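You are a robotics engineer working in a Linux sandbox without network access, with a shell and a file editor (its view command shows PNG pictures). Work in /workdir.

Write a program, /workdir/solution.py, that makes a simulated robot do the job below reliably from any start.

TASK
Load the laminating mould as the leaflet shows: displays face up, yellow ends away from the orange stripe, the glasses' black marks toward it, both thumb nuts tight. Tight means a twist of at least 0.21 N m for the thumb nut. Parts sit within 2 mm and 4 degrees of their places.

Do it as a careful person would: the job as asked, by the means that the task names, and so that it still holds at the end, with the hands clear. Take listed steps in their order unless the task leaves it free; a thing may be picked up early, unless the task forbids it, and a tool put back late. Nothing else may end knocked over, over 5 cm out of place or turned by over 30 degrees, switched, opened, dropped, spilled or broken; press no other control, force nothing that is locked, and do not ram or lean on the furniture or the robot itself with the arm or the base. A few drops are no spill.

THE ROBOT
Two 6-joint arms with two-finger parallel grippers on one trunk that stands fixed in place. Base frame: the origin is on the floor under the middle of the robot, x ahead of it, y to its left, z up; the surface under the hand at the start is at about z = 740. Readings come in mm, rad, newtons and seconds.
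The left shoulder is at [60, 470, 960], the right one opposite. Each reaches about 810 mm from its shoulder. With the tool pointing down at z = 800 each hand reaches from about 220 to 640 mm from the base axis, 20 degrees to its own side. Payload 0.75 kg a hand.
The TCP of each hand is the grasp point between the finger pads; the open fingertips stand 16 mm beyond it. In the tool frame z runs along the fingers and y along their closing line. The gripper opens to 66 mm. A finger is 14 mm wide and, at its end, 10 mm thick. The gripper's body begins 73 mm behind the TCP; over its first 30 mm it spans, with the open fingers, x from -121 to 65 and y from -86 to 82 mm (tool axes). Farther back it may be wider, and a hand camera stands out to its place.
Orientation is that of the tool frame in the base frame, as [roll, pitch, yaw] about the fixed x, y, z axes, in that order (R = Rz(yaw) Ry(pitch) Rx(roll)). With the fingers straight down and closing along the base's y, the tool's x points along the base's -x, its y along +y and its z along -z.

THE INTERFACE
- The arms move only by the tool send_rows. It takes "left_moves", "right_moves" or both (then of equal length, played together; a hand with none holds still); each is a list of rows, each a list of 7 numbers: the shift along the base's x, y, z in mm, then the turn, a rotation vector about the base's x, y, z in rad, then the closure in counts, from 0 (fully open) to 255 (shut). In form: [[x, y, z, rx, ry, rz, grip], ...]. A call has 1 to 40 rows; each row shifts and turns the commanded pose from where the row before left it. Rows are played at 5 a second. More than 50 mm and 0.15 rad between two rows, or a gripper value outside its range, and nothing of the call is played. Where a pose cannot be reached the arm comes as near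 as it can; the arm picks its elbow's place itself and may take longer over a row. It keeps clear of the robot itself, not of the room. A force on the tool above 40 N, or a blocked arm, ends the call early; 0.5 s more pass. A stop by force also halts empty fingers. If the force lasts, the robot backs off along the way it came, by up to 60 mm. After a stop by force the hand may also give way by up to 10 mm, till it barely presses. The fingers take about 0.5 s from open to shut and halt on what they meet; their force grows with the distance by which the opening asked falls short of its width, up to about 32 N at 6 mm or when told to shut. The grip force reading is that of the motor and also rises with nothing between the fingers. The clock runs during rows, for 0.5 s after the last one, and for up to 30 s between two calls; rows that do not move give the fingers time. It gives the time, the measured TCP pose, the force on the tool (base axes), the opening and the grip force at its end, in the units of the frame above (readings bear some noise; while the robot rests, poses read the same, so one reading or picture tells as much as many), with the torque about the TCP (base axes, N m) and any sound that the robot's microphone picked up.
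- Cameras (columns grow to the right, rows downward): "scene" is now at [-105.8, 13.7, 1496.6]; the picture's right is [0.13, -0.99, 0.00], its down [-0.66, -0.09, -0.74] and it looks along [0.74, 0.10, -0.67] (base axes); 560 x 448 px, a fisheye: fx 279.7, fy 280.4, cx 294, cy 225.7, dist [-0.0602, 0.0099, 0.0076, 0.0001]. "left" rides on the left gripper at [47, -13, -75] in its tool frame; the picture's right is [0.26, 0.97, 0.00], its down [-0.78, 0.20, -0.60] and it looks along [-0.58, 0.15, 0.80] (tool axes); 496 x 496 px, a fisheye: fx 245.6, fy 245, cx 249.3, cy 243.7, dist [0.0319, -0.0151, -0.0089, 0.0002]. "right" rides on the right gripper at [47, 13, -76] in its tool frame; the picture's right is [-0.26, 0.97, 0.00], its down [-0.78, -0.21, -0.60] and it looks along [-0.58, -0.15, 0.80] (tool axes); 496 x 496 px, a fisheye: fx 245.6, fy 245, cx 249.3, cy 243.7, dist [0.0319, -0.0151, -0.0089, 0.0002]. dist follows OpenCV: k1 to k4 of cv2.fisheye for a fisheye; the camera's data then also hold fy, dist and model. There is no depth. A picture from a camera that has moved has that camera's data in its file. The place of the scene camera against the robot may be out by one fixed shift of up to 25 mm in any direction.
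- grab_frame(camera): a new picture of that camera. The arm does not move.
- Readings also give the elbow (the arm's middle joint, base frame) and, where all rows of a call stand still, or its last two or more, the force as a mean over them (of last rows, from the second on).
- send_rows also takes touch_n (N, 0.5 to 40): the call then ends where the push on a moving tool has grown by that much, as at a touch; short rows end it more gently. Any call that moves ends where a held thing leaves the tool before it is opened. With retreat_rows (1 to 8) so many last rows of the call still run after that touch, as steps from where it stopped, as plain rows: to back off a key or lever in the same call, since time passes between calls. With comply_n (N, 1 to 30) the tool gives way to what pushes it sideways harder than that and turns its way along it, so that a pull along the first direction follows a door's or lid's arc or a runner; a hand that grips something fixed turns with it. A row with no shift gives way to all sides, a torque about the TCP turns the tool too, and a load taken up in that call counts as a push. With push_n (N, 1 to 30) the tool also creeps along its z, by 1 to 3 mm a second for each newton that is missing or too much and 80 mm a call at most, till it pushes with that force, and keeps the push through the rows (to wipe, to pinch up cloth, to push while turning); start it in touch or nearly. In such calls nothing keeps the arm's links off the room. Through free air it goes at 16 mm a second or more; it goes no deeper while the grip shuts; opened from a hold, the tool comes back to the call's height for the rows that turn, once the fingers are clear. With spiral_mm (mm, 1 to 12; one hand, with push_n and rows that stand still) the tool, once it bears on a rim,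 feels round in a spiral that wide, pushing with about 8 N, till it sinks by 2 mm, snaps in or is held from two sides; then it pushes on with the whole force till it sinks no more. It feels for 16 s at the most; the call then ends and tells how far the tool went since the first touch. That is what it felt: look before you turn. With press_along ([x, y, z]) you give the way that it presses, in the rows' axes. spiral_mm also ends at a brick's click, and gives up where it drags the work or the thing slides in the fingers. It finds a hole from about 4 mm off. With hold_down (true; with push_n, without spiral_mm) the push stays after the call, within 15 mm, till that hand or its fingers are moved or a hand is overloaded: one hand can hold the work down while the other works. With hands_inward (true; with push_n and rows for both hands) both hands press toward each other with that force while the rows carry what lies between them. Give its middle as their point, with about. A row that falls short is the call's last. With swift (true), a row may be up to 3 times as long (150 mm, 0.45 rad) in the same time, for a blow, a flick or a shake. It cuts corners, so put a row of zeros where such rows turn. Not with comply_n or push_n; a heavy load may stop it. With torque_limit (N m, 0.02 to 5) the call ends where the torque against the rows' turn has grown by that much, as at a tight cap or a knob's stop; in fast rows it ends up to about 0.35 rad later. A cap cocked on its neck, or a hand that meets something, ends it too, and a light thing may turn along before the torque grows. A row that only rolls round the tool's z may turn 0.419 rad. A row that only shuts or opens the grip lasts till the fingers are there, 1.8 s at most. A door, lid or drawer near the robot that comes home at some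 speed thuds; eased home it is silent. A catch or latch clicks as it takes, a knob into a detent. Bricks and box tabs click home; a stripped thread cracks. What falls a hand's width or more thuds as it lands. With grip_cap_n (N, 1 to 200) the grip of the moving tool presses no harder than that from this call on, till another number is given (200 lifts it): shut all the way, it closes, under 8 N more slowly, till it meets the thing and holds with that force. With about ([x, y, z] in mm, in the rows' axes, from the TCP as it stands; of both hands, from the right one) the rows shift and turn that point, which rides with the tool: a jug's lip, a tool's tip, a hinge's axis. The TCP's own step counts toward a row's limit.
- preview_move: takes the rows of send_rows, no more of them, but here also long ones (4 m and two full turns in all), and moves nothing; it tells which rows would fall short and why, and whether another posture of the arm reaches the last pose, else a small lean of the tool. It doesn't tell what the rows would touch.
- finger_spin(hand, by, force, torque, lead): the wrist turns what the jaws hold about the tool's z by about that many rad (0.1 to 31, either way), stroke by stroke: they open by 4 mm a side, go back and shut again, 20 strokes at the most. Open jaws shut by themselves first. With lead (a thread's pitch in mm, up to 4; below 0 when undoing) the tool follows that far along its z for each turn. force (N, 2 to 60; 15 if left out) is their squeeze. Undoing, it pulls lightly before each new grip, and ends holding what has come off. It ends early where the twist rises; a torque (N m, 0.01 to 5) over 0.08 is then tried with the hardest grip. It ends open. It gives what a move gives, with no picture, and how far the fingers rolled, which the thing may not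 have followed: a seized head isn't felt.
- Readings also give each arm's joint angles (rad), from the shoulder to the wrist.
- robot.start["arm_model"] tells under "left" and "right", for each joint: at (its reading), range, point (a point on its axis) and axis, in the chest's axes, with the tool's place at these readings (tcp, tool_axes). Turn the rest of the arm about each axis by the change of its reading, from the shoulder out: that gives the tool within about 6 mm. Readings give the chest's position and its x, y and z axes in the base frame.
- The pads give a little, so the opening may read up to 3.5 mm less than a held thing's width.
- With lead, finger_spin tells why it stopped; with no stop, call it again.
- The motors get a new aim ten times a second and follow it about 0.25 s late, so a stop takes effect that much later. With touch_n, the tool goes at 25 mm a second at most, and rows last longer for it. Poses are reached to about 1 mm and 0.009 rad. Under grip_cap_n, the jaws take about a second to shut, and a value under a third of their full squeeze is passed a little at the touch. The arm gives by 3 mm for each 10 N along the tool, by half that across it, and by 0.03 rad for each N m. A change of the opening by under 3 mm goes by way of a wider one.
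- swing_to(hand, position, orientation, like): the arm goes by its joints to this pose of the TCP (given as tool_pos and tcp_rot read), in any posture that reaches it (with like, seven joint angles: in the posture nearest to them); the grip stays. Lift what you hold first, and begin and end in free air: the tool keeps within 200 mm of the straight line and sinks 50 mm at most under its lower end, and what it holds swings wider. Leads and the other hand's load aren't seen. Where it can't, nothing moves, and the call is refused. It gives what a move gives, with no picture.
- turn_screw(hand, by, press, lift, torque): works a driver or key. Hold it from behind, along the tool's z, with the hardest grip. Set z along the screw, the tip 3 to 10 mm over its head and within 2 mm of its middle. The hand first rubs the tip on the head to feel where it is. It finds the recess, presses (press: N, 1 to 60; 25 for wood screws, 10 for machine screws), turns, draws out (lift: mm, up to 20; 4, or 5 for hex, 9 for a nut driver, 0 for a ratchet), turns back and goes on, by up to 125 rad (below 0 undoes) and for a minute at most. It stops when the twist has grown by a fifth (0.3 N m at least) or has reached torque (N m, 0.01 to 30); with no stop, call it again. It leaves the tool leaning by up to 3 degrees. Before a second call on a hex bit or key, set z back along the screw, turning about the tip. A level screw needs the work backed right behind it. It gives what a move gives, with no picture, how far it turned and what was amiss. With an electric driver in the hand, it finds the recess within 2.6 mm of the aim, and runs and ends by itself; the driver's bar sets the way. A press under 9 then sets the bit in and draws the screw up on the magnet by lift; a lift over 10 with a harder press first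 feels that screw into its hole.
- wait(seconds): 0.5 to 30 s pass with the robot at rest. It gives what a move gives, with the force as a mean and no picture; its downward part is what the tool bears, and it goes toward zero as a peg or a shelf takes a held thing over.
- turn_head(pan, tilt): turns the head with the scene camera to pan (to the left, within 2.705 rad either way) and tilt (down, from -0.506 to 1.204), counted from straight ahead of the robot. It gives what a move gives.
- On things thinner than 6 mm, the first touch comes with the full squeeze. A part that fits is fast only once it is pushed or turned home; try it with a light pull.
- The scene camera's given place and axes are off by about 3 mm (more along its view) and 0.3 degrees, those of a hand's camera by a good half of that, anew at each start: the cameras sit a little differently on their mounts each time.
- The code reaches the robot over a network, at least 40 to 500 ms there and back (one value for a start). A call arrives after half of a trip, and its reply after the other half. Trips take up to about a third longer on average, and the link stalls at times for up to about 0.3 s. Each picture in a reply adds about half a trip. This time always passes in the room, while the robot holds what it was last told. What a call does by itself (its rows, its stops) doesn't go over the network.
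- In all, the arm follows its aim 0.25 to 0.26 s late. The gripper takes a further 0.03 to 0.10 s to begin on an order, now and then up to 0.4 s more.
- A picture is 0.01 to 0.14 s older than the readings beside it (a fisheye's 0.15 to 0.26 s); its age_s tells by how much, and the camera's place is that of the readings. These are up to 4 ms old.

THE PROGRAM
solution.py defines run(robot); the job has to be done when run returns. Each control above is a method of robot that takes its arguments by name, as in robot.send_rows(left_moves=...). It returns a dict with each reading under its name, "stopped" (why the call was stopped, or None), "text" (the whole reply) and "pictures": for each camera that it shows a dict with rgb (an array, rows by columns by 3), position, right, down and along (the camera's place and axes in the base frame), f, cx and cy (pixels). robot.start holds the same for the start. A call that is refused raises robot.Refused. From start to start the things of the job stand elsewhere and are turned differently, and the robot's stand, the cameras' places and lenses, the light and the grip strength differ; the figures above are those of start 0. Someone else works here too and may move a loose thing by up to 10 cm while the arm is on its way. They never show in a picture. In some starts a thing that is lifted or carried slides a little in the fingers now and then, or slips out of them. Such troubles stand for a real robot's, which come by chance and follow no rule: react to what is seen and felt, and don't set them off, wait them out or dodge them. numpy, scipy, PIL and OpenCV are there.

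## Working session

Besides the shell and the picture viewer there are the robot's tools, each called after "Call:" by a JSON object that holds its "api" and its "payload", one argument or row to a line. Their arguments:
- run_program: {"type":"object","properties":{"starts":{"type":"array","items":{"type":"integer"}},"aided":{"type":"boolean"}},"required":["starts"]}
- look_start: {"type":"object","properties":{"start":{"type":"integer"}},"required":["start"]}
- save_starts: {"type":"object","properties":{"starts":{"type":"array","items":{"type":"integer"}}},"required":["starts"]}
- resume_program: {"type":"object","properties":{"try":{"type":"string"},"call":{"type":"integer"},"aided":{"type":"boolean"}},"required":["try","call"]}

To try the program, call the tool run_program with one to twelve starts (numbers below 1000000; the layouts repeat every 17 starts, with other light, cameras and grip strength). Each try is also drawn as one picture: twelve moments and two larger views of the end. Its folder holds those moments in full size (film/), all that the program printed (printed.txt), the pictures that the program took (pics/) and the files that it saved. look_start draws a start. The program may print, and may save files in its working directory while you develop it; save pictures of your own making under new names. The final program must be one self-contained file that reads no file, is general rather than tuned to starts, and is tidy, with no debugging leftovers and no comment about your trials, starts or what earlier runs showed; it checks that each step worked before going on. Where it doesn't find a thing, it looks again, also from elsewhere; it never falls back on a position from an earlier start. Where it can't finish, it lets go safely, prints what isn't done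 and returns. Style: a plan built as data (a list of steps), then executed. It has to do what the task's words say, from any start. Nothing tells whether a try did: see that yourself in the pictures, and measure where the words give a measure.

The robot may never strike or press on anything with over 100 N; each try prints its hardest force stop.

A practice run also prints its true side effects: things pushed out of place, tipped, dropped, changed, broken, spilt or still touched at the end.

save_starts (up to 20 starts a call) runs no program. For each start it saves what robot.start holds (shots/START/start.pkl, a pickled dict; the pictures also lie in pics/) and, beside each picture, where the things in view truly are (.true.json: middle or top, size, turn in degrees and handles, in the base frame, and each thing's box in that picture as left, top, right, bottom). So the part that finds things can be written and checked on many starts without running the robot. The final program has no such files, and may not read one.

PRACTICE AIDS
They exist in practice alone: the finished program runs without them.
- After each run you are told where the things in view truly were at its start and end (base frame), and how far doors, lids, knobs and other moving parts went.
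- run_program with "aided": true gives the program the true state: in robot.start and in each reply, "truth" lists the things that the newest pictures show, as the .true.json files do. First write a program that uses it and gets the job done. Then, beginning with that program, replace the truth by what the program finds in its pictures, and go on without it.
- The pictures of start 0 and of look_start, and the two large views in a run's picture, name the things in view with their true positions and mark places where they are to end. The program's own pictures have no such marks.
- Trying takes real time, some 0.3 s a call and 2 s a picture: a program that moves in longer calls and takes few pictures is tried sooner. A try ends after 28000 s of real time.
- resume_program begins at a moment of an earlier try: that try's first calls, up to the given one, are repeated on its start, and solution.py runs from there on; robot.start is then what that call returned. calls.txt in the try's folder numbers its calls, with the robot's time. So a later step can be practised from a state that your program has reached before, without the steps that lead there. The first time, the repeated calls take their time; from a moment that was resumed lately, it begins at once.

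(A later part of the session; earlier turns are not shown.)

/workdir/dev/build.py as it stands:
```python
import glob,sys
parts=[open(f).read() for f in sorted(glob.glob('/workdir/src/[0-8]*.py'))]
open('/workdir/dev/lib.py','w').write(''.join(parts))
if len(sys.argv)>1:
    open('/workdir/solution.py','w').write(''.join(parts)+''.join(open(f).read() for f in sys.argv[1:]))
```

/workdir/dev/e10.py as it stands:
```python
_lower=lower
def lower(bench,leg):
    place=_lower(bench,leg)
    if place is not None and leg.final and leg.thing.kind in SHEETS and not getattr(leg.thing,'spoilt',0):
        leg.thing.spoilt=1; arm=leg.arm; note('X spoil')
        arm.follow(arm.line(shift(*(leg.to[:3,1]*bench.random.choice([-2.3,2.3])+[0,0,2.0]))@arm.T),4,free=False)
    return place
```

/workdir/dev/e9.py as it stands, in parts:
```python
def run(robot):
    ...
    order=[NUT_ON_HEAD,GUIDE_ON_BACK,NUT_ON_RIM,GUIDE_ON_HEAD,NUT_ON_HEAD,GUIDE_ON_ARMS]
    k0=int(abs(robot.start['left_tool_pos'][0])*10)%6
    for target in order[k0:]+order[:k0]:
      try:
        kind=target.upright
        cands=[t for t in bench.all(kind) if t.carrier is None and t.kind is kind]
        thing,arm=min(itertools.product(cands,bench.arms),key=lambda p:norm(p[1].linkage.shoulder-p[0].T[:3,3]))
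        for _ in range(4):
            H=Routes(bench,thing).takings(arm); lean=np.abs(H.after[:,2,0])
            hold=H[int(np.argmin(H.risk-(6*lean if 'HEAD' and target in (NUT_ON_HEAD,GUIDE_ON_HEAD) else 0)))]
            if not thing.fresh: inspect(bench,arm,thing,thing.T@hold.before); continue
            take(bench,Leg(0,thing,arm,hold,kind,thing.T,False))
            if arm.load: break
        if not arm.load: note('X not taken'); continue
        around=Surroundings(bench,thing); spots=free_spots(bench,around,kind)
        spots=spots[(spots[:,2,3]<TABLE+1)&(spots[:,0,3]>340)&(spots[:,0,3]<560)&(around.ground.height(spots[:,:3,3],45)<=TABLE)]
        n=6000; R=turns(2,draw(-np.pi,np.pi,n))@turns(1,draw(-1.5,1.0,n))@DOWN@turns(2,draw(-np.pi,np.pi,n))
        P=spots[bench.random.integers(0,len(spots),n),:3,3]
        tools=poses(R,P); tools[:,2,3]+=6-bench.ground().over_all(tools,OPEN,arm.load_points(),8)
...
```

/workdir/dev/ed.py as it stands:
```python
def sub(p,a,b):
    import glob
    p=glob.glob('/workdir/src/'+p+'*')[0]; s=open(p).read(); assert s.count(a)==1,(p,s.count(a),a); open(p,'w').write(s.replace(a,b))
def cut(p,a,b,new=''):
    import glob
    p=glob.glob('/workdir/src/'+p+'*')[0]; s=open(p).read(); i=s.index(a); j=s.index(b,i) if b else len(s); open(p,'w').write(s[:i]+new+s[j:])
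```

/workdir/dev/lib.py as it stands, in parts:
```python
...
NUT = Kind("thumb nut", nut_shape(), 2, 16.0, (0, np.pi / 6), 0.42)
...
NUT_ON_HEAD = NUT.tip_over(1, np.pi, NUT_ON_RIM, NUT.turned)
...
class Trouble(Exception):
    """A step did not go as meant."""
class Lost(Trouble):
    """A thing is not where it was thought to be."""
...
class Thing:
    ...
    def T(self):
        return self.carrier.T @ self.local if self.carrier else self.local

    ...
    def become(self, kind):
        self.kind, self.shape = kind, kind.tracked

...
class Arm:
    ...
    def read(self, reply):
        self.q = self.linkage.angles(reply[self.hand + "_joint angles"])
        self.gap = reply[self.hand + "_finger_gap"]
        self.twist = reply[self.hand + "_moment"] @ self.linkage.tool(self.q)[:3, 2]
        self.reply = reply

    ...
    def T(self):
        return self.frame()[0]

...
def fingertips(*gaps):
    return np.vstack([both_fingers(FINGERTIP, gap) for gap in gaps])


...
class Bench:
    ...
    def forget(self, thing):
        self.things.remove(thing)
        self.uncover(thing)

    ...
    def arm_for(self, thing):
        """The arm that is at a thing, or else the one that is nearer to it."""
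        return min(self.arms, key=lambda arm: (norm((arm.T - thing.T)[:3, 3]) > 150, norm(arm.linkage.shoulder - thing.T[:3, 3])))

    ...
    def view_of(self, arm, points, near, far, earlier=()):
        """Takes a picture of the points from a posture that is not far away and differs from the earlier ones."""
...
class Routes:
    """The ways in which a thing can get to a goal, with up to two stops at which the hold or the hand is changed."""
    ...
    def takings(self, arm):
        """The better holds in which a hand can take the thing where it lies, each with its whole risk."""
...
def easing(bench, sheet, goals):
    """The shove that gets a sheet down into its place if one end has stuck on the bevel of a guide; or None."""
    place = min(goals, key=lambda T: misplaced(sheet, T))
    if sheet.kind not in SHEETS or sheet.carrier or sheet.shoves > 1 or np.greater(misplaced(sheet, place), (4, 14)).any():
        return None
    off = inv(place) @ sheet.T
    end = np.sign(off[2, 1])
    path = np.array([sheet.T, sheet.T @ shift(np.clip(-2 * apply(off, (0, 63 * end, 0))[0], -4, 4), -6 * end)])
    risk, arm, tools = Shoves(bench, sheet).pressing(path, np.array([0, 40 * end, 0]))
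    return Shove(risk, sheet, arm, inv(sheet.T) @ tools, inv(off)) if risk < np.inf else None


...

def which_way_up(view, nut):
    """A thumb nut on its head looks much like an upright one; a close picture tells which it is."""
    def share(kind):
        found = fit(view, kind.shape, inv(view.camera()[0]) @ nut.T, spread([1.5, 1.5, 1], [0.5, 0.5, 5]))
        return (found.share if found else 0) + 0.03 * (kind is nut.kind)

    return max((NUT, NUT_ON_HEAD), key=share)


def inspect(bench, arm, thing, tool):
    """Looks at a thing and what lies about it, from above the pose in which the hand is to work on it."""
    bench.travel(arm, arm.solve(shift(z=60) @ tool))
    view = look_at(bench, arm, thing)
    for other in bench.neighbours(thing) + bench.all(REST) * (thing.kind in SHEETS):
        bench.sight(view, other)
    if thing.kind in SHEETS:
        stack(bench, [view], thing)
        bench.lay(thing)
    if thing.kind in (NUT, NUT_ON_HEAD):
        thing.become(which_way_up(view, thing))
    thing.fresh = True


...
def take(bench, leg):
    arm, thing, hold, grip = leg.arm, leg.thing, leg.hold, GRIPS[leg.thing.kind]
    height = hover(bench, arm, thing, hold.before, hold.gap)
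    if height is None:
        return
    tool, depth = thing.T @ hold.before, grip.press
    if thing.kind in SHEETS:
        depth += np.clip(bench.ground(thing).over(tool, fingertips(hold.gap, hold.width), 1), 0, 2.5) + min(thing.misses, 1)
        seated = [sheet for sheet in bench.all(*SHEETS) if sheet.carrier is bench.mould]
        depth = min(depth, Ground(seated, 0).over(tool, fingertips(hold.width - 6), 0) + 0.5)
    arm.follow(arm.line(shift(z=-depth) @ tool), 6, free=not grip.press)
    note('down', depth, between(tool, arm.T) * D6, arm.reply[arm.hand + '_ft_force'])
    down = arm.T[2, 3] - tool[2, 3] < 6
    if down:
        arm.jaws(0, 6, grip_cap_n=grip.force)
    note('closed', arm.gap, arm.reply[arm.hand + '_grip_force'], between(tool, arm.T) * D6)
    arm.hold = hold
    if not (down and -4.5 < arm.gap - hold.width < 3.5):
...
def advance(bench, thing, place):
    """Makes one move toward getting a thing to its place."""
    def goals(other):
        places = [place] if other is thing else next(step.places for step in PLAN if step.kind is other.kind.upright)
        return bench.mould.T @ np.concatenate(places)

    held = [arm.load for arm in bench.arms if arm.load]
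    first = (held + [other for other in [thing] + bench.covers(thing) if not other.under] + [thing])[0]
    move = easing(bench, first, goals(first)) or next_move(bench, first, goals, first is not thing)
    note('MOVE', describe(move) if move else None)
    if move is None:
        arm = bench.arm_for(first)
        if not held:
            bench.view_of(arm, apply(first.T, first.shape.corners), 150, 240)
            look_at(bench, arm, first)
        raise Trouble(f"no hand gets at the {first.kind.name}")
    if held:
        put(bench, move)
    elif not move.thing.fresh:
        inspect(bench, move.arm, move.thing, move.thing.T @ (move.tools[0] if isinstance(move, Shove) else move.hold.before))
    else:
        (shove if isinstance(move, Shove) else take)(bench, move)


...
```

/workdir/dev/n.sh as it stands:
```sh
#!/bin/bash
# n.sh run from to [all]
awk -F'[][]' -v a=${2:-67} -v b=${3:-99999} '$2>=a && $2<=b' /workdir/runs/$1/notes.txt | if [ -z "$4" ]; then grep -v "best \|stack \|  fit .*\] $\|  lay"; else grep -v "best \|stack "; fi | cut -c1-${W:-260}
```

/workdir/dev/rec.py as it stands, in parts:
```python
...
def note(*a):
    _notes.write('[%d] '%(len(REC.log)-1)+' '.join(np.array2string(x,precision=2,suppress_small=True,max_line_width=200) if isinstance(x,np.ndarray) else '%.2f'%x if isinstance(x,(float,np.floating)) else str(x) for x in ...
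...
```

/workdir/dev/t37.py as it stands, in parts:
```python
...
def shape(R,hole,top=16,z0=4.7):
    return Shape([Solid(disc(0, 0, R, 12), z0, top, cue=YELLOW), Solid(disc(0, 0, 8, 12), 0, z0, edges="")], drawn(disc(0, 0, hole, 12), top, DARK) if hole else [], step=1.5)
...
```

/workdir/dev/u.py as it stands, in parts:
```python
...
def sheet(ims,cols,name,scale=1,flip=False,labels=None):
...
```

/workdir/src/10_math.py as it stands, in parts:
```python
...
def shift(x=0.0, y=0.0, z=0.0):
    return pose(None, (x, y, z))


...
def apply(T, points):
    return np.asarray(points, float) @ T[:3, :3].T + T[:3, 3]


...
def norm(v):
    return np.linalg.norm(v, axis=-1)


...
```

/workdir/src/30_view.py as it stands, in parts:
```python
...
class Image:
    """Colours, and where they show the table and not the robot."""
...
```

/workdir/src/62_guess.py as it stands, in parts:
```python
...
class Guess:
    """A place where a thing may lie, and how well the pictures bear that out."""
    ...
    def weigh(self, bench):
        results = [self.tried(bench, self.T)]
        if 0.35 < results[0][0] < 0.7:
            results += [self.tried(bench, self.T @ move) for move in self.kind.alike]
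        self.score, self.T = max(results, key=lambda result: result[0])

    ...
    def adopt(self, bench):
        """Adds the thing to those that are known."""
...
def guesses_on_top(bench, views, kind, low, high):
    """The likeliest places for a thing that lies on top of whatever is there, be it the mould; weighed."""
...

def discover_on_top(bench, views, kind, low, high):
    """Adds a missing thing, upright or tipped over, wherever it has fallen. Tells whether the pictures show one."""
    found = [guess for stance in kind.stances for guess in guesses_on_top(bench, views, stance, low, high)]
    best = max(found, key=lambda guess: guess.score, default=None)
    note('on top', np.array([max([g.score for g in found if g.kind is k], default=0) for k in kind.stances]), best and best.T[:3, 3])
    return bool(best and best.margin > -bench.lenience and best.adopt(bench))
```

```bash
cd /workdir/dev && W=150 ./n.sh 025_start53 105 121 all | head -40; grep "best \|on top" ../runs/025_start53/notes.txt | tail -8 | cut -c1-170; cp ../runs/025_start53/film.png ../pics/a.png; python - <<'EOF'
from PIL import Image
im=Image.open('/workdir/pics/a.png'); print(im.size)
EOF
```

```text
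[106]   fit end guide share 0.00 sup 0 cost 0.00 [0. 0. 0. 0. 0. 0.] BAD
[106]   fit end guide share 0.00 sup 0 cost 0.00 [0. 0. 0. 0. 0. 0.] BAD
[108]   fit end guide share 0.00 sup 0 cost 0.00 [0. 0. 0. 0. 0. 0.] BAD
[108]   fit end guide share 0.00 sup 0 cost 0.00 [0. 0. 0. 0. 0. 0.] BAD
[111]   fit end guide share 0.00 sup 0 cost 0.00 [0. 0. 0. 0. 0. 0.] BAD
[111]   fit end guide share 0.00 sup 0 cost 0.00 [0. 0. 0. 0. 0. 0.] BAD
[111] TROUBLE the end guide is not where it should be
[113]   fit mould share 0.50 sup 159 cost 7.81 [ 3.35 -0.49 -1.2  -0.08 -0.07  0.08] 
[115]   fit mould share 0.68 sup 399 cost 2.83 [ 2.51 -0.51  1.19 -0.02  0.05 -0.02] 
[115] on top [0.69 0.19 0.19 0.7  0.29] [ 293.12 -271.53  739.  ]
[115]   fit end guide share 0.86 sup 220 cost 3.44 [ 0.48 -0.17 -2.87  0.2   0.01  0.06] 
[115]   fit end guide share 0.82 sup 189 cost 4.92 [-0.93 -1.06  2.04  0.07 -0.05 -0.07] 
[115] MOVE gui(554,-285,-0.0)R 0.0/0.4 l0.15 p-6,0,9 =(289,74,13)
[117]   fit end guide share 0.78 sup 492 cost 6.95 [-0.72 -0.83  0.33 -0.45 -0.03 -0.03] 
[117] MOVE gui(554,-285,-0.0)R* 0.0/0.4 l0.15 p-6,0,9 =(289,74,13)
[119]   fit end guide share 0.74 sup 603 cost 2.76 [-0.74 -0.19  0.02 -0.22 -0.06  0.01] 
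[64] best end guide 0 0.71 [ 390.76 -292.25  740.  ] [0.71 0.66 0.71 0.64 0.33 0.47 0.48 0.27 0.25 0.33 0.33 0.29]
[64] best end guide 0 0.71 [ 416.59 -196.41  740.03] [0.66 0.71 0.64 0.33 0.47 0.16 0.27 0.25 0.33 0.33 0.29]
[64] best sheet rest 0 0.67 [555.49 152.38 739.99] [0.28 0.35 0.67 0.21]
[64] best thumb nut 0 0.66 [ 615.8  -148.15  740.04] [0.65 0.66 0.14 0.06 0.19 0.3  0.19 0.14]
[64] best end guide 0 0.66 [ 554.45 -285.84  739.98] [0.66 0.64 0.33 0.47 0.16 0.27 0.25 0.33 0.33 0.29]
[64] best thumb nut 0 0.65 [ 475.67 -151.3   740.03] [0.65 0.14 0.06 0.19 0.3  0.19 0.14]
[64] best end guide 0 0.64 [ 309.   -201.72  740.05] [0.64 0.33 0.47 0.16 0.27 0.25 0.33 0.33 0.29]
[115] on top [0.69 0.19 0.19 0.7  0.29] [ 293.12 -271.53  739.  ]
(1280, 1000)
```

```bash
cd /workdir/dev && for s in 52 54 56 57; do echo == $s; W=130 ./n.sh 025_start$s 150 520 | grep -E "TROUBLE.*seated|SHOVE[0-9.]*\[-?[0-9],-?[0-9]\]|pressed|drawn|shoved| seat (pad|dis|gla)" | awk '/ seat /{last=$0; next} {if(last){print last; last=""} print} END{print last}' | awk '/unseated|not seated/{c=9} c>0{print prev; c--} {prev=$0}' | grep -v "TROUBLE" | uniq | head -22; done
```

```text
== 52
[290] seat glass [-0.21  4.28  3.66  2.5  -0.21 -0.1 ] [4.4  6.48]
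[314] seat glass [-0.1  -0.14  4.78 -3.95 -0.1  -0.04] [0.31 9.15]
[314] MOVE gla(377,183,34.9)L SHOVE0.1[0,0] l0.30 p0,-46
[316] MOVE gla(376,183,34.4)L* SHOVE0.1[0,0] l0.30 p0,-46
[321] pressed [ 1.92 -0.19 -4.15  0.3   0.04  0.15] [-2.3, 2.0, 11.0]
[322] drawn [ 5.03 -1.29 -3.13 -0.03  0.5   0.08] [-5.8, 3.6, 15.2]
[326] shoved [ 0.64  1.16  4.9  -3.81 -0.49 -0.07]
[326] MOVE gla(378,182,35.2)L SHOVE0.1[-1,0] l0.30 p1,-46
[328] MOVE gla(378,182,34.2)L* SHOVE0.1[-1,0] l0.30 p0,-46
[357] seat glass [ 0.66  0.88  3.98 -3.17 -0.14 -0.18] [1.22 7.51]
[357] MOVE gla(378,182,34.1)L SHOVE0.1[0,0] l0.30 p0,-46
[359] MOVE gla(378,182,33.8)L* SHOVE0.1[0,0] l0.30 p0,-46
[365] pressed [-0.34 -0.58 -0.71  0.11 -0.08 -0.44] [-2.8, 2.6, 1.8]
[366] drawn [-0.45  0.93 -0.24  0.11 -0.08 -0.19] [-4.0, 3.1, 2.0]
[370] shoved [ 0.42  1.11  0.97  0.3   0.06 -0.5 ]
== 54
[203] seat pad [-0.13  1.52  3.71  4.8  -0.06 -0.16] [1.83 8.99]
[203] MOVE pad(355,207,27.8)L SHOVE0.0[-1,0] l-0.30 p-1,46
[205] MOVE pad(355,207,27.9)L* SHOVE0.0[-1,0] l-0.30 p-1,46
[209] pressed [-1.41 -0.05 -4.7   0.09 -0.01  0.13] [-7.7, 5.6, 15.5]
[210] drawn [-6.35 -1.17 -3.78  0.4  -0.7  -0.46] [0.0, 1.1, 12.2]
[214] shoved [ 0.64  0.47 -1.72 -0.17 -0.53 -0.23]
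[236] seat pad [ 0.61 -0.93 -0.9   0.25  0.05  0.08] [ 1.19 -0.61]
[244] pressed [-4.61  0.28 -3.35 -0.1  -0.92 -0.22] [1.3, -0.3, 3.8]
[274] seat display [ 0.87  4.24  3.77  2.61 -0.32 -0.68] [4.77 6.76]
[355] seat display [-0.29  0.07  4.85 -5.96 -0.64 -0.1 ] [ 0.61 11.62]
[355] MOVE dis(361,111,32.9)L SHOVE0.0[0,0] l0.30 p1,-46
[357] MOVE dis(361,111,33.1)L* SHOVE0.0[0,0] l0.30 p1,-46
[362] pressed [ 0.83 -0.95 -4.63  0.37 -0.17 -0.22] [-2.6, 2.8, 8.4]
[363] drawn [ 5.1  -1.12 -3.51 -0.16  0.35  0.23] [-6.9, 5.1, 9.0]
[367] shoved [ 1.61  1.15  4.52 -5.89  0.22  0.14]
[367] MOVE dis(363,109,32.7)L SHOVE0.0[-1,1] l0.30 p0,-46
[369] MOVE dis(362,110,32.4)L* SHOVE0.0[-1,1] l0.30 p0,-46
[401] seat display [-0.04  0.52  4.65 -3.73 -0.09 -0.08] [0.69 8.77]
[401] MOVE dis(362,111,32.7)L SHOVE0.1[0,0] l0.30 p0,-46
[403] MOVE dis(362,111,32.8)L* SHOVE0.1[0,0] l0.30 p1,-46
[409] pressed [-0.03 -0.19 -0.59 -0.08  0.3  -0.26] [-2.8, 3.2, 2.1]
[410] drawn [ 0.12  0.21  0.61 -0.08  0.14 -0.04] [-4.0, 4.3, 0.7]
== 56
[225] seat pad [0.27 2.61 3.8  5.17 0.21 0.22] [3.   9.54]
[225] MOVE pad(363,-154,27.9)R SHOVE0.0[-2,0] l0.30 p0,46
[227] MOVE pad(363,-154,28.2)R* SHOVE0.0[-2,0] l0.30 p0,46
[231] pressed [ 2.22 -1.   -5.    0.25  0.46  0.02] [-3.9, -2.4, 12.1]
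[232] drawn [-1.38 -1.98 -0.64  0.36 -0.01 -0.1 ] [1.1, 0.6, 0.9]
[236] shoved [-0.23 -0.38 -1.23 -0.23  0.18  0.19]
[269] seat display [-0.14 -0.35 -0.05  1.04  0.27  0.07] [0.45 1.2 ]
[276] pressed [-3.41  1.06 -3.12 -0.05 -0.46  0.01] [-6.0, -4.5, 6.7]
[400] seat glass [-0.21  4.8   3.76  2.75 -0.18  0.88] [5.36 6.84]
[419] seat glass [ 1.66 -0.92  4.62 -3.58  0.26  1.05] [3.07 8.64]
[419] MOVE gla(376,-60,34.8)R SHOVE0.1[1,1] l-0.30 p0,-46
[421] MOVE gla(376,-60,34.9)R* SHOVE0.1[1,1] l0.30 p0,-46
[425] pressed [ 1.13  1.07 -4.1  -0.45 -0.1  -0.17] [-3.4, -5.1, 7.1]
[426] drawn [ 4.05  0.02 -3.05  0.06  0.3  -0.13] [-6.2, -6.5, 4.5]
[430] shoved [-0.26  0.23  4.5  -3.68  0.08 -0.04]
[430] MOVE gla(377,-59,34.8)R SHOVE0.1[0,0] l-0.30 p0,-46
[432] MOVE gla(377,-59,34.3)R* SHOVE0.1[0,0] l0.30 p0,-46
[493] seat glass [-0.18  0.06  5.99 -5.36  0.28 -0.11] [ 0.48 11.96]
[493] MOVE gla(377,-59,36.2)R SHOVE0.0[0,0] l-0.30 p0,-46
[495] MOVE gla(377,-58,36.4)R* SHOVE0.0[0,0] l0.30 p0,-46
[499] pressed [ 0.41  1.01 -3.42 -0.48 -0.09 -0.08] [1.3, 0.1, 6.4]
[500] drawn [ 0.06 -1.12 -0.41  0.11 -0.    0.01] [-4.2, -4.7, 0.4]
== 57
[357] seat glass [-0.51 -2.99  3.21 -2.51  0.44 -0.07] [3.12 6.13]
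[357] MOVE gla(358,-54,33.4)R SHOVE0.1[2,0] l-0.30 p-1,-46
[359] MOVE gla(358,-54,33.7)R* SHOVE0.1[2,0] l-0.30 p-1,-46
[364] pressed [-2.65  1.08 -3.07 -0.16 -0.3   0.05] [-1.9, -2.5, 6.6]
[365] drawn [ 0.79  0.4  -0.42 -0.08  0.01  0.14] [-4.0, -4.0, 1.3]
[369] shoved [ 0.64  1.05  0.86  0.24  0.78 -0.11]
```

```bash
cd /workdir/dev && W=130 ./n.sh 025_start52 278 358 | grep -E "MOVE|down|closed|in hand|lowered|spoil" | head -32;  W=130 ./n.sh 025_start54 270 402 | grep -E "TROUB|down|in hand|lowered|spoil" | head -24
```

```text
[282] lowered 6.26 [ 0.12  0.68  0.01 -0.4   0.01 -0.02] 0.70 0.45 [0.6, 0.5, 0.7]
[282] X spoil
[290] MOVE gla(381,183,33.8)L 0.0/0.0 p0,0,0 =(377,183,30)
[292] MOVE gla(381,183,33.7)L* 0.0/0.0 p0,0,0 =(377,183,30)
[295] down 4.05 [ 0.36  0.27  4.46 -0.11 -0.15  0.05] [0.5, 0.5, 1.4]
[296] closed 57.70 8.50 [-0.21 -0.28  4.45  0.05 -0.32 -0.06]
[298] in hand 57.70 [-0.15 -0.05  4.43  0.08  0.59  0.  ] 6.60
[298] MOVE gla(380,183,51.5)LH 0.0/0.0 r-0.01 p0,0,0 =(377,183,30)
[303] lowered 4.78 [ 1.15  1.95  2.32 -0.78 -0.64  0.02] 2.29 3.42 [1.3, 0.2, 5.9]
[307] lowered 4.78 [ 0.06  0.18  1.95 -2.   -0.33 -0.14] 0.29 4.27 [-0.8, -0.5, 6.9]
[314] MOVE gla(377,183,34.9)L SHOVE0.1[0,0] l0.30 p0,-46
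[316] MOVE gla(376,183,34.4)L* SHOVE0.1[0,0] l0.30 p0,-46
[326] MOVE gla(378,182,35.2)L SHOVE0.1[-1,0] l0.30 p1,-46
[328] MOVE gla(378,182,34.2)L* SHOVE0.1[-1,0] l0.30 p0,-46
[337] MOVE gla(376,182,34.7)L 0.0/0.0 p0,0,0 =(377,183,30)
[339] MOVE gla(377,182,33.9)L* 0.0/0.0 p0,0,0 =(377,183,30)
[342] down 4.36 [-0.05  0.19  3.5   0.03 -0.26  0.13] [1.4, 0.1, 2.5]
[343] closed 57.70 7.90 [-0.07  0.67  4.6  -0.08 -0.28  0.07]
[345] in hand 57.70 [-0.22 -0.01  4.89 -0.27  0.43  0.06] 6.60
[345] MOVE gla(376,184,52.8)LH 0.0/0.0 p0,0,0 =(377,183,30)
[350] lowered 5.15 [ 0.57  0.85  1.04 -2.09 -0.49 -0.21] 1.21 3.52 [-0.2, -0.3, 4.6]
[357] MOVE gla(378,182,34.1)L SHOVE0.1[0,0] l0.30 p0,-46
[274] TROUBLE the display is not seated
[283] down 4.37 [ 0.97 -0.19  5.1   0.04  0.17  0.06] [-1.5, 1.8, 1.4]
[286] in hand 57.50 [-0.01 -0.35  4.95  0.18  0.94  0.51] 6.52
[291] lowered 5.74 [ 0.12  0.59  3.35 -2.74  0.03 -0.09] 0.70 6.36 [-1.1, 0.3, 6.0]
[294] lowered 5.74 [ 0.3   1.    3.04 -2.81  0.08  0.16] 1.23 6.15 [-1.1, 2.6, 6.0]
[297] lowered 5.74 [ 0.12  0.19  2.13 -3.94 -0.46  0.14] 0.47 6.62 [0.3, 0.2, 7.4]
[302] lowered 1.50 [-0.61  0.04  2.93  0.22  0.06  0.33] 0.98 3.20 [-0.3, 0.8, 6.7]
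[311] down 5.00 [ 0.08 -0.25  5.44  0.04 -0.   -0.38] [0.1, -0.5, 1.6]
[314] in hand 57.70 [ 0.03 -1.08  6.86 -0.06 -0.02 -0.27] 6.57
[320] lowered 7.21 [ 0.55  0.48  3.24 -1.8  -0.54 -0.07] 0.80 5.43 [-4.1, 4.7, 6.4]
[323] lowered 7.21 [ 1.37  0.24  3.39 -1.68 -0.35 -0.02] 1.41 5.37 [0.5, -0.5, 6.8]
[327] lowered 7.21 [ 0.28 -0.03  0.82 -3.6  -0.38  0.32] 0.66 4.91 [1.0, -0.4, 2.7]
[332] lowered 1.50 [-0.11 -0.52  2.43  0.05 -0.17  0.09] 0.60 2.56 [0.2, 0.5, 5.3]
[340] down 5.00 [ 0.01  0.69  5.32 -0.11  0.06 -0.34] [1.5, -0.6, 1.3]
[343] in hand 57.70 [-0.   -0.85  7.83  0.09 -0.01 -0.  ] 6.50
[348] lowered 8.16 [ 0.04  0.14  0.84 -2.41  0.01 -0.05] 0.22 3.48 [-2.4, 4.3, 2.0]
[355] TROUBLE the display is not seated
[386] down 3.28 [-0.5   0.3   4.22  0.03  0.03 -0.15] [0.8, -0.5, 1.7]
[389] in hand 57.40 [-0.3  -1.14  3.   -0.18  4.58 -0.05] 6.19
[394] lowered 5.76 [ 0.    0.44  1.1  -2.81 -0.04  0.06] 0.54 4.19 [-3.2, 3.8, 2.2]
[401] TROUBLE the display is not seated
```

```bash
cd /workdir/dev && for s in 51 52 54 55 56 57 58; do echo -n "$s: "; grep -E "home\?|tq" ../runs/025_start$s/notes.txt | awk '/tq/{n++; a=b; b=$3} /home/{printf "n%d %s %s z%s | ", n,a,b,$NF; n=0} END{print ""}'; done; W=140 ./n.sh 025_start52 480 620 | grep -E "rolled|home|tq" | tail -26
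```

```text
51: n15 -0.36 -0.44 z40.97] | n10 -0.37 -0.43 z41.54] | 
52: n2 -0.45 -0.47 z41.12] | n2 -0.46 -0.66 z41.27] | 
54: n27 -0.39 -0.44 z40.36] | n21 -0.28 -0.47 z41.76] | 
55: n40 -0.42 -0.39 z41.19] | n13 -0.38 -0.37 z41.39] | 
56: n4 -0.38 -0.40 z41.48] | n7 -0.37 -0.43 z40.16] | 
57: n13 -0.37 -0.45 z42.05] | n15 -0.41 -0.40 z41.34] | 
58: n13 -0.37 -0.40 z41.35] | n15 -0.37 -0.39 z40.13] | 
[482] rolled 5.96 5.95 [-0.86  1.12 22.83] 28.90 [-0.3, 0.6, -0.3] -0.09 None
[491] rolled 5.96 11.90 [ 0.6  -0.67 21.58] 26.90 [3.1, -1.5, -2.0] -0.05 None
[499] rolled 5.96 17.87 [-2.21  0.28 23.1 ] 29.30 [0.0, 0.8, 0.2] -0.11 None
[507] rolled 5.95 23.82 [-0.31 -0.12 20.98] 27.10 [1.8, 0.3, 0.6] -0.06 None
[516] rolled 5.95 29.77 [-1.7  -0.68 21.86] 28.70 [1.0, 0.8, 0.7] -0.12 None
[523] rolled 2.72 35.73 [-0.84 -0.27 22.58] 27.20 [2.5, -1.1, -3.2] -0.11 None
[530] rolled 5.95 0.00 [ 0.28  0.18 23.08] 27.20 [-0.4, -1.5, -0.8] -0.08 None
[538] rolled 5.96 5.95 [-0.24  0.36 22.34] 28.80 [-0.2, 0.1, 0.1] -0.09 None
[546] rolled 5.96 11.92 [-0.42 -0.5  22.47] 27.20 [1.2, -1.2, 0.5] -0.06 None
[554] rolled 5.96 17.87 [-0.38 -0.53 20.72] 29.20 [3.7, -4.4, 0.2] -0.11 None
[563] rolled 5.97 23.83 [ 0.76 -0.39 22.11] 26.90 [-2.4, 2.8, 0.5] -0.07 None
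[571] rolled 5.97 29.80 [ 0.21 -0.8  22.6 ] 28.80 [2.5, -2.0, 0.2] -0.10 None
[578] rolled 2.68 35.77 [-0.04 -0.44 23.3 ] 26.90 [0.6, -1.7, -0.6] -0.07 None
[585] rolled 5.33 38.44 [-1.16  0.07 21.15] 27.30 [0.1, 0.5, -1.4] 0.22 stopped in row 39 (left hand): the torque grew by the amount asked; 
[586] tq -0.45 27.20
[587] tq -0.47 27.60
[590] home? [-103.46   -0.39   41.12]
[597] rolled 0.33 38.45 [-0.58  0.88 22.27] 27.20 [-1.6, 3.1, -0.1] 0.34 stopped in row 7 (left hand): the torque grew by the amount asked; 
[598] tq -0.46 27.00
[599] tq -0.66 27.20
[602] home? [103.68  -0.69  41.27]
```

```bash
cd /workdir/dev && export OMP_NUM_THREADS=1 OPENBLAS_NUM_THREADS=1 && cat > p.py <<'EOF'
from ed import *
cut('80','def which_way_up','def inspect(','')
sub('80','''    if thing.kind in (NUT, NUT_ON_HEAD):
        thing.become(which_way_up(view, thing))
''','')
sub('80','fingertips(hold.width - 6), 0) + 0.5)','fingertips(hold.width - 6), 0) - 1.5)')
sub('74','(4, 14)).any()','(7, 14)).any()')
sub('74','''    path = np.array([sheet.T, sheet.T @ shift(np.clip(-2 * apply(off, (0, 63 * end, 0))[0], -4, 4), -6 * end)])
''','''    path = np.array([sheet.T, sheet.T @ shift(-1.5 * apply(off, (0, 63 * end, 0))[0], -off[1, 3] - 5 * end)])
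''')
cut('62','def discover_on_top',None,'''def discover_on_top(bench, views, kind, low, high):
    """Adds a missing thing, upright or tipped over, wherever it has fallen. Tells whether the pictures show one."""
    found = [guess for stance in kind.stances for guess in guesses_on_top(bench, views, stance, low, high)]
    best = max(found, key=lambda guess: guess.score, default=None)
    note('on top', np.array([max([g.score for g in found if g.kind is k], default=0) for k in kind.stances]), best and best.T[:3, 3])
    if not best or best.margin <= -bench.lenience:
        return False
    thing = best.adopt(bench)
    alike = [guess for guess in found if norm(guess.T[:2, 3] - best.T[:2, 3]) < 25 and guess.score > best.score - 0.3]
    if any(guess.kind.tipped for guess in alike):
        which_way_up(bench, thing, alike)
    return True


def which_way_up(bench, thing, guesses):
    """Looks closely at a thing that may have tipped over, and takes the guess that fits best."""
    arm, views, earlier = bench.arm_for(thing), [], []
    for _ in range(3):
        views.append(bench.view_of(arm, apply(thing.T, thing.shape.corners), 120, 170, earlier))
        earlier.append(arm.q)
    guesses = [Guess(guess.kind, guess.T, views, on_top=True) for guess in guesses]
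    for guess in guesses:
        guess.weigh(bench)
    note('way up', [(guess.kind.upright.stances.index(guess.kind), round(float(guess.score), 2)) for guess in guesses])
    bench.forget(thing)
    max(guesses, key=lambda guess: guess.margin).adopt(bench)
''')
EOF
cat ed.py; python p.py; tail -32 ../src/62_guess.py | head -5
```

```text
def sub(p,a,b):
    import glob
    p=glob.glob('/workdir/src/'+p+'*')[0]; s=open(p).read(); assert s.count(a)==1,(p,s.count(a),a); open(p,'w').write(s.replace(a,b))
def cut(p,a,b,new=''):
    import glob
    p=glob.glob('/workdir/src/'+p+'*')[0]; s=open(p).read(); i=s.index(a); j=s.index(b,i) if b else len(s); open(p,'w').write(s[:i]+new+s[j:])
            T = ground.resting(T, 25) if kind in SHEETS else ground.resting(T, 60, face=under) if kind.big else shift(z=rise) @ T
            found.append(Guess(kind, T, views, on_top=True))
            found[-1].weigh(bench)
    return [guess for guess in found if new(guess.T, bench.all(kind.upright)) and (kind in SHEETS or rests(guess.T))]
```

```bash
cd /workdir/dev && export OMP_NUM_THREADS=1 OPENBLAS_NUM_THREADS=1 && cat > p.py <<'EOF'
from ed import *
sub('85','''        raise Trouble(f"no hand gets at the {first.kind.name}")''','''        raise Lost(first) if first.kind.tipped and not held else Trouble(f"no hand gets at the {first.kind.name}")''')
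s=open('e9.py').read()
s=s.replace("H=Routes(bench,thing).takings(arm); lean=np.abs(H.after[:,2,0])","H=Routes(bench,thing).takings(arm)\n            if not len(H.risk): break\n            lean=np.abs(H.after[:,2,0])")
open('e9.py','w').write(s)
EOF
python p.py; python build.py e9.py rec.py
```

```text
(no output)
```

Call:
{"api": "run_program", "payload": {
  "starts": [2,6,8,10,12,15],
  "aided": true
}}

```text
start 2: the program ran to its end; ended at 574 s after 179 calls; force stops 0; side effects: none; picture: runs/026_start2/film.png
truly, at the start (base frame, mm): laminating mould middle [364.0, 21.0, 766.0], turned -93.0 degrees; end guide middle [422.0, -205.0, 751.0], turned -1.0 degrees; end guide middle [317.0, -197.0, 751.0], turned 159.0 degrees; end guide middle [563.0, -282.0, 751.0], turned 143.0 degrees; end guide middle [392.0, -288.0, 751.0], turned -147.0 degrees; silicone pad middle [526.0, 388.0, 753.0], turned 87.0 degrees; silicone pad middle [648.0, 302.0, 749.0], turned 153.0 degrees; bare display middle [525.0, 31.0, 752.0], turned 165.0 degrees; bare display middle [615.0, 4.0, 752.0], turned -36.0 degrees; cover glass middle [545.0, 285.0, 752.0], turned -77.0 degrees; cover glass middle [590.0, -83.0, 752.0], turned 88.0 degrees; press plate middle [328.0, 329.0, 759.0], turned -92.0 degrees; thumb nut middle [481.0, -153.0, 748.0], turned 51.0 degrees; thumb nut middle [621.0, -151.0, 748.0], turned 45.0 degrees; sheet rest middle [563.0, 150.0, 745.0], turned -90.0 degrees; battery cell middle [345.0, -405.0, 743.0], turned -84.0 degrees
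truly, at the end (base frame, mm): laminating mould middle [364.0, 21.0, 766.0], turned -93.0 degrees; end guide middle [422.0, -205.0, 751.0], turned -1.0 degrees; end guide middle [477.0, -311.0, 751.0], turned -3.0 degrees; end guide middle [563.0, -282.0, 751.0], turned 143.0 degrees; end guide middle [365.0, -268.0, 751.0], turned -111.0 degrees; silicone pad middle [526.0, 388.0, 753.0], turned 87.0 degrees; silicone pad middle [648.0, 302.0, 749.0], turned 153.0 degrees; bare display middle [525.0, 31.0, 752.0], turned 165.0 degrees; bare display middle [615.0, 4.0, 752.0], turned -36.0 degrees; cover glass middle [545.0, 285.0, 752.0], turned -77.0 degrees; cover glass middle [590.0, -83.0, 752.0], turned 88.0 degrees; press plate middle [328.0, 329.0, 759.0], turned -92.0 degrees; thumb nut middle [399.0, -273.0, 748.0], turned 13.0 degrees; thumb nut middle [621.0, -151.0, 748.0], turned 45.0 degrees; battery cell middle [345.0, -470.0, 743.0], turned -90.0 degrees; earpiece middle [425.0, -470.0, 743.0], turned -96.0 degrees

start 6: the program ran to its end; ended at 1462 s after 457 calls; force stops 0; side effects: none; picture: runs/026_start6/film.png
truly, at the start (base frame, mm): laminating mould middle [361.0, -8.0, 766.0], turned -90.0 degrees; end guide middle [298.0, -224.0, 751.0], turned -55.0 degrees; end guide middle [396.0, -185.0, 751.0], turned 171.0 degrees; end guide middle [415.0, -302.0, 751.0], turned -118.0 degrees; end guide middle [307.0, -341.0, 751.0], turned -43.0 degrees; silicone pad middle [621.0, 365.0, 750.0], turned 119.0 degrees; silicone pad middle [591.0, 70.0, 753.0], turned 60.0 degrees; bare display middle [663.0, 138.0, 741.0], turned -164.0 degrees; bare display middle [574.0, -8.0, 752.0], turned -139.0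 degrees; cover glass middle [555.0, 157.0, 752.0], turned -86.0 degrees; cover glass middle [652.0, -72.0, 743.0], turned 9.0 degrees; press plate middle [409.0, 281.0, 759.0], turned -88.0 degrees; thumb nut middle [541.0, -365.0, 748.0], turned -166.0 degrees; thumb nut middle [524.0, -238.0, 748.0], turned 104.0 degrees; sheet rest middle [563.0, 100.0, 745.0], turned -90.0 degrees; battery cell middle [345.0, -455.0, 743.0], turned -84.0 degrees
truly, at the end (base frame, mm): laminating mould middle [361.0, -8.0, 766.0], turned -90.0 degrees; end guide middle [534.0, -330.0, 751.0], turned 71.0 degrees; end guide middle [380.0, -183.0, 751.0], turned 170.0 degrees; end guide middle [399.0, -292.0, 751.0], turned -136.0 degrees; end guide middle [466.0, -354.0, 751.0], turned 64.0 degrees; silicone pad middle [621.0, 365.0, 750.0], turned 119.0 degrees; silicone pad middle [591.0, 70.0, 753.0], turned 60.0 degrees; bare display middle [663.0, 138.0, 741.0], turned -164.0 degrees; bare display middle [574.0, -8.0, 752.0], turned -139.0 degrees; cover glass middle [555.0, 157.0, 752.0], turned -86.0 degrees; cover glass middle [652.0, -72.0, 743.0], turned 9.0 degrees; press plate middle [409.0, 281.0, 759.0], turned -88.0 degrees; thumb nut middle [398.0, -367.0, 754.0], turned -175.0 degrees; thumb nut middle [461.0, -51.0, 751.0], turned 133.0 degrees; battery cell middle [345.0, -520.0, 743.0], turned -90.0 degrees; battery cell middle [345.0, -455.0, 743.0], turned -84.0 degrees

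start 8: the program ran to its end; ended at 1483 s after 495 calls; force stops 0; side effects: wm nut on the floor; wm nut was dropped, not set down; wm nut was dropped, not set down; picture: runs/026_start8/film.png
truly, at the start (base frame, mm): laminating mould middle [364.0, -91.0, 766.0], turned -87.0 degrees; end guide middle [636.0, -284.0, 751.0], turned 168.0 degrees; end guide middle [409.0, -378.0, 751.0], turned -141.0 degrees; end guide middle [444.0, -287.0, 751.0], turned -87.0 degrees; end guide middle [738.0, -338.0, 751.0], turned 15.0 degrees; silicone pad middle [617.0, 315.0, 749.0], turned -95.0 degrees; silicone pad middle [590.0, 220.0, 752.0], turned 101.0 degrees; bare display middle [668.0, 122.0, 741.0], turned 12.0 degrees; bare display middle [609.0, -127.0, 749.0], turned 117.0 degrees; cover glass middle [520.0, 172.0, 752.0], turned 121.0 degrees; cover glass middle [543.0, 57.0, 752.0], turned 93.0 degrees; press plate middle [356.0, 222.0, 759.0], turned 84.0 degrees; thumb nut middle [517.0, -276.0, 748.0], turned 90.0 degrees; thumb nut middle [379.0, -282.0, 748.0], turned 67.0 degrees; zoom camera middle [505.0, -465.0, 744.0], turned -90.0 degrees; main board middle [435.0, -505.0, 743.0], turned -90.0 degrees
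truly, at the end (base frame, mm): laminating mould middle [364.0, -91.0, 766.0], turned -87.0 degrees; end guide middle [636.0, -284.0, 751.0], turned 168.0 degrees; end guide middle [468.0, -360.0, 751.0], turned 18.0 degrees; end guide middle [461.0, -287.0, 751.0], turned 118.0 degrees; end guide middle [738.0, -338.0, 751.0], turned 15.0 degrees; silicone pad middle [617.0, 315.0, 749.0], turned -95.0 degrees; silicone pad middle [590.0, 220.0, 752.0], turned 101.0 degrees; bare display middle [668.0, 122.0, 741.0], turned 12.0 degrees; bare display middle [609.0, -127.0, 749.0], turned 117.0 degrees; cover glass middle [520.0, 172.0, 752.0], turned 121.0 degrees; cover glass middle [543.0, 57.0, 752.0], turned 93.0 degrees; press plate middle [356.0, 222.0, 759.0], turned 84.0 degrees; thumb nut middle [473.0, -558.0, 748.0], turned 140.0 degrees; battery cell middle [345.0, -570.0, 743.0], turned -90.0 degrees; battery cell middle [345.0, -505.0, 743.0], turned -84.0 degrees; main board middle [435.0, -505.0, 743.0], turned -90.0 degrees

start 10: the program ran to its end; ended at 1194 s after 382 calls; force stops 0; side effects: wm nut on the floor; picture: runs/026_start10/film.png
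truly, at the start (base frame, mm): laminating mould middle [357.0, 35.0, 766.0], turned -87.0 degrees; end guide middle [317.0, -313.0, 751.0], turned 102.0 degrees; end guide middle [350.0, -174.0, 751.0], turned 96.0 degrees; end guide middle [519.0, -138.0, 751.0], turned -179.0 degrees; end guide middle [516.0, -297.0, 751.0], turned 121.0 degrees; silicone pad middle [545.0, 394.0, 753.0], turned -95.0 degrees; silicone pad middle [612.0, 291.0, 750.0], turned 76.0 degrees; bare display middle [591.0, 6.0, 749.0], turned -33.0 degrees; bare display middle [593.0, 163.0, 751.0], turned 119.0 degrees; cover glass middle [637.0, 261.0, 741.0], turned -174.0 degrees; cover glass middle [597.0, 137.0, 749.0], turned -106.0 degrees; press plate middle [357.0, 307.0, 759.0], turned 90.0 degrees; thumb nut middle [614.0, -208.0, 748.0], turned 105.0 degrees; thumb nut middle [446.0, -250.0, 748.0], turned 120.0 degrees; sheet rest middle [534.0, 169.0, 745.0], turned -93.0 degrees; battery cell middle [345.0, -405.0, 743.0], turned -84.0 degrees
truly, at the end (base frame, mm): laminating mould middle [357.0, 35.0, 766.0], turned -87.0 degrees; end guide middle [348.0, -288.0, 751.0], turned 116.0 degrees; end guide middle [350.0, -174.0, 751.0], turned 96.0 degrees; end guide middle [519.0, -138.0, 751.0], turned -179.0 degrees; end guide middle [516.0, -297.0, 751.0], turned 121.0 degrees; silicone pad middle [545.0, 394.0, 753.0], turned -95.0 degrees; silicone pad middle [612.0, 291.0, 750.0], turned 76.0 degrees; bare display middle [591.0, 6.0, 749.0], turned -33.0 degrees; bare display middle [593.0, 163.0, 751.0], turned 119.0 degrees; cover glass middle [637.0, 261.0, 741.0], turned -174.0 degrees; cover glass middle [597.0, 137.0, 749.0], turned -106.0 degrees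; press plate middle [357.0, 307.0, 759.0], turned 90.0 degrees; thumb nut middle [474.0, -321.0, 748.0], turned 27.0 degrees; thumb nut middle [103.0, -287.0, 8.0], turned 173.0 degrees; battery cell middle [345.0, -470.0, 743.0], turned -90.0 degrees; earpiece middle [425.0, -470.0, 743.0], turned -96.0 degrees

start 12: the program ran to its end; ended at 1026 s after 355 calls; force stops 0; side effects: wp zoom was pushed out of place; picture: runs/026_start12/film.png
truly, at the start (base frame, mm): laminating mould middle [365.0, 31.0, 766.0], turned -91.0 degrees; end guide middle [314.0, -183.0, 751.0], turned -179.0 degrees; end guide middle [408.0, -301.0, 751.0], turned -50.0 degrees; end guide middle [410.0, -184.0, 751.0], turned 82.0 degrees; end guide middle [541.0, -284.0, 751.0], turned 127.0 degrees; silicone pad middle [554.0, 403.0, 750.0], turned 79.0 degrees; silicone pad middle [631.0, 293.0, 751.0], turned 80.0 degrees; bare display middle [516.0, 220.0, 750.0], turned 70.0 degrees; bare display middle [625.0, 67.0, 752.0], turned 49.0 degrees; cover glass middle [585.0, 60.0, 754.0], turned -7.0 degrees; cover glass middle [657.0, -89.0, 743.0], turned -176.0 degrees; press plate middle [335.0, 326.0, 759.0], turned -104.0 degrees; thumb nut middle [672.0, -256.0, 748.0], turned -114.0 degrees; thumb nut middle [493.0, -206.0, 748.0], turned -158.0 degrees; sheet rest middle [575.0, 149.0, 745.0], turned -89.0 degrees; battery cell middle [345.0, -405.0, 743.0], turned -84.0 degrees
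truly, at the end (base frame, mm): laminating mould middle [365.0, 31.0, 766.0], turned -91.0 degrees; end guide middle [354.0, -129.0, 751.0], turned -68.0 degrees; end guide middle [362.0, -335.0, 751.0], turned -147.0 degrees; end guide middle [410.0, -184.0, 751.0], turned 82.0 degrees; end guide middle [549.0, -291.0, 751.0], turned 122.0 degrees; silicone pad middle [554.0, 403.0, 750.0], turned 79.0 degrees; silicone pad middle [631.0, 293.0, 751.0], turned 80.0 degrees; bare display middle [516.0, 220.0, 750.0], turned 70.0 degrees; bare display middle [625.0, 67.0, 752.0], turned 49.0 degrees; cover glass middle [585.0, 60.0, 754.0], turned -7.0 degrees; cover glass middle [657.0, -89.0, 743.0], turned -176.0 degrees; press plate middle [335.0, 326.0, 759.0], turned -104.0 degrees; thumb nut middle [511.0, -456.0, 751.0], turned 93.0 degrees; thumb nut middle [286.0, -298.0, 754.0], turned -168.0 degrees; battery cell middle [345.0, -470.0, 743.0], turned -90.0 degrees; earpiece middle [425.0, -470.0, 743.0], turned -96.0 degrees

start 15: the program ran to its end; ended at 486 s after 137 calls; force stops 0; side effects: none; picture: runs/026_start15/film.png
truly, at the start (base frame, mm): laminating mould middle [371.0, 37.0, 766.0], turned -95.0 degrees; end guide middle [446.0, -258.0, 751.0], turned -152.0 degrees; end guide middle [325.0, -144.0, 751.0], turned 22.0 degrees; end guide middle [533.0, -280.0, 751.0], turned 84.0 degrees; end guide middle [507.0, -148.0, 751.0], turned -102.0 degrees; silicone pad middle [544.0, 401.0, 753.0], turned 104.0 degrees; silicone pad middle [555.0, 320.0, 755.0], turned 88.0 degrees; bare display middle [605.0, -27.0, 753.0], turned 52.0 degrees; bare display middle [657.0, 162.0, 747.0], turned 2.0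 degrees; cover glass middle [639.0, 315.0, 750.0], turned -10.0 degrees; cover glass middle [583.0, 4.0, 752.0], turned -25.0 degrees; press plate middle [382.0, 336.0, 759.0], turned -94.0 degrees; thumb nut middle [421.0, -159.0, 748.0], turned -125.0 degrees; thumb nut middle [652.0, -144.0, 748.0], turned -175.0 degrees
truly, at the end (base frame, mm): laminating mould middle [371.0, 37.0, 766.0], turned -95.0 degrees; end guide middle [446.0, -258.0, 751.0], turned -152.0 degrees; end guide middle [327.0, -267.0, 751.0], turned -155.0 degrees; end guide middle [533.0, -280.0, 751.0], turned 84.0 degrees; end guide middle [522.0, -143.0, 751.0], turned -135.0 degrees; silicone pad middle [544.0, 401.0, 753.0], turned 104.0 degrees; silicone pad middle [555.0, 320.0, 755.0], turned 88.0 degrees; bare display middle [605.0, -27.0, 753.0], turned 52.0 degrees; bare display middle [657.0, 162.0, 747.0], turned 2.0 degrees; cover glass middle [639.0, 315.0, 750.0], turned -10.0 degrees; cover glass middle [583.0, 4.0, 752.0], turned -25.0 degrees; press plate middle [382.0, 336.0, 759.0], turned -94.0 degrees; thumb nut middle [515.0, -106.0, 748.0], turned 4.0 degrees; thumb nut middle [652.0, -144.0, 748.0], turned -175.0 degrees; zoom camera middle [505.0, -365.0, 744.0], turned -90.0 degrees; main board middle [435.0, -405.0, 743.0], turned -90.0 degrees
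Traceback (most recent call last):
  File "solution.py", line 2717, in run
    try: _run(REC)
         ~~~~^^^^^
  File "solution.py", line 2659, in run
    thing=[t for t in bench.all(kind) if t not in things][0]; things=set(bench.things); note('X found',kn(thing.kind),thing.T[:3,3],truth(thing))
          ~~~~~~~~~~~~~~~~~~~~~~~~~~~~~~~~~~~~~~~~~~~~~~~^^^
IndexError: list index out of range
```

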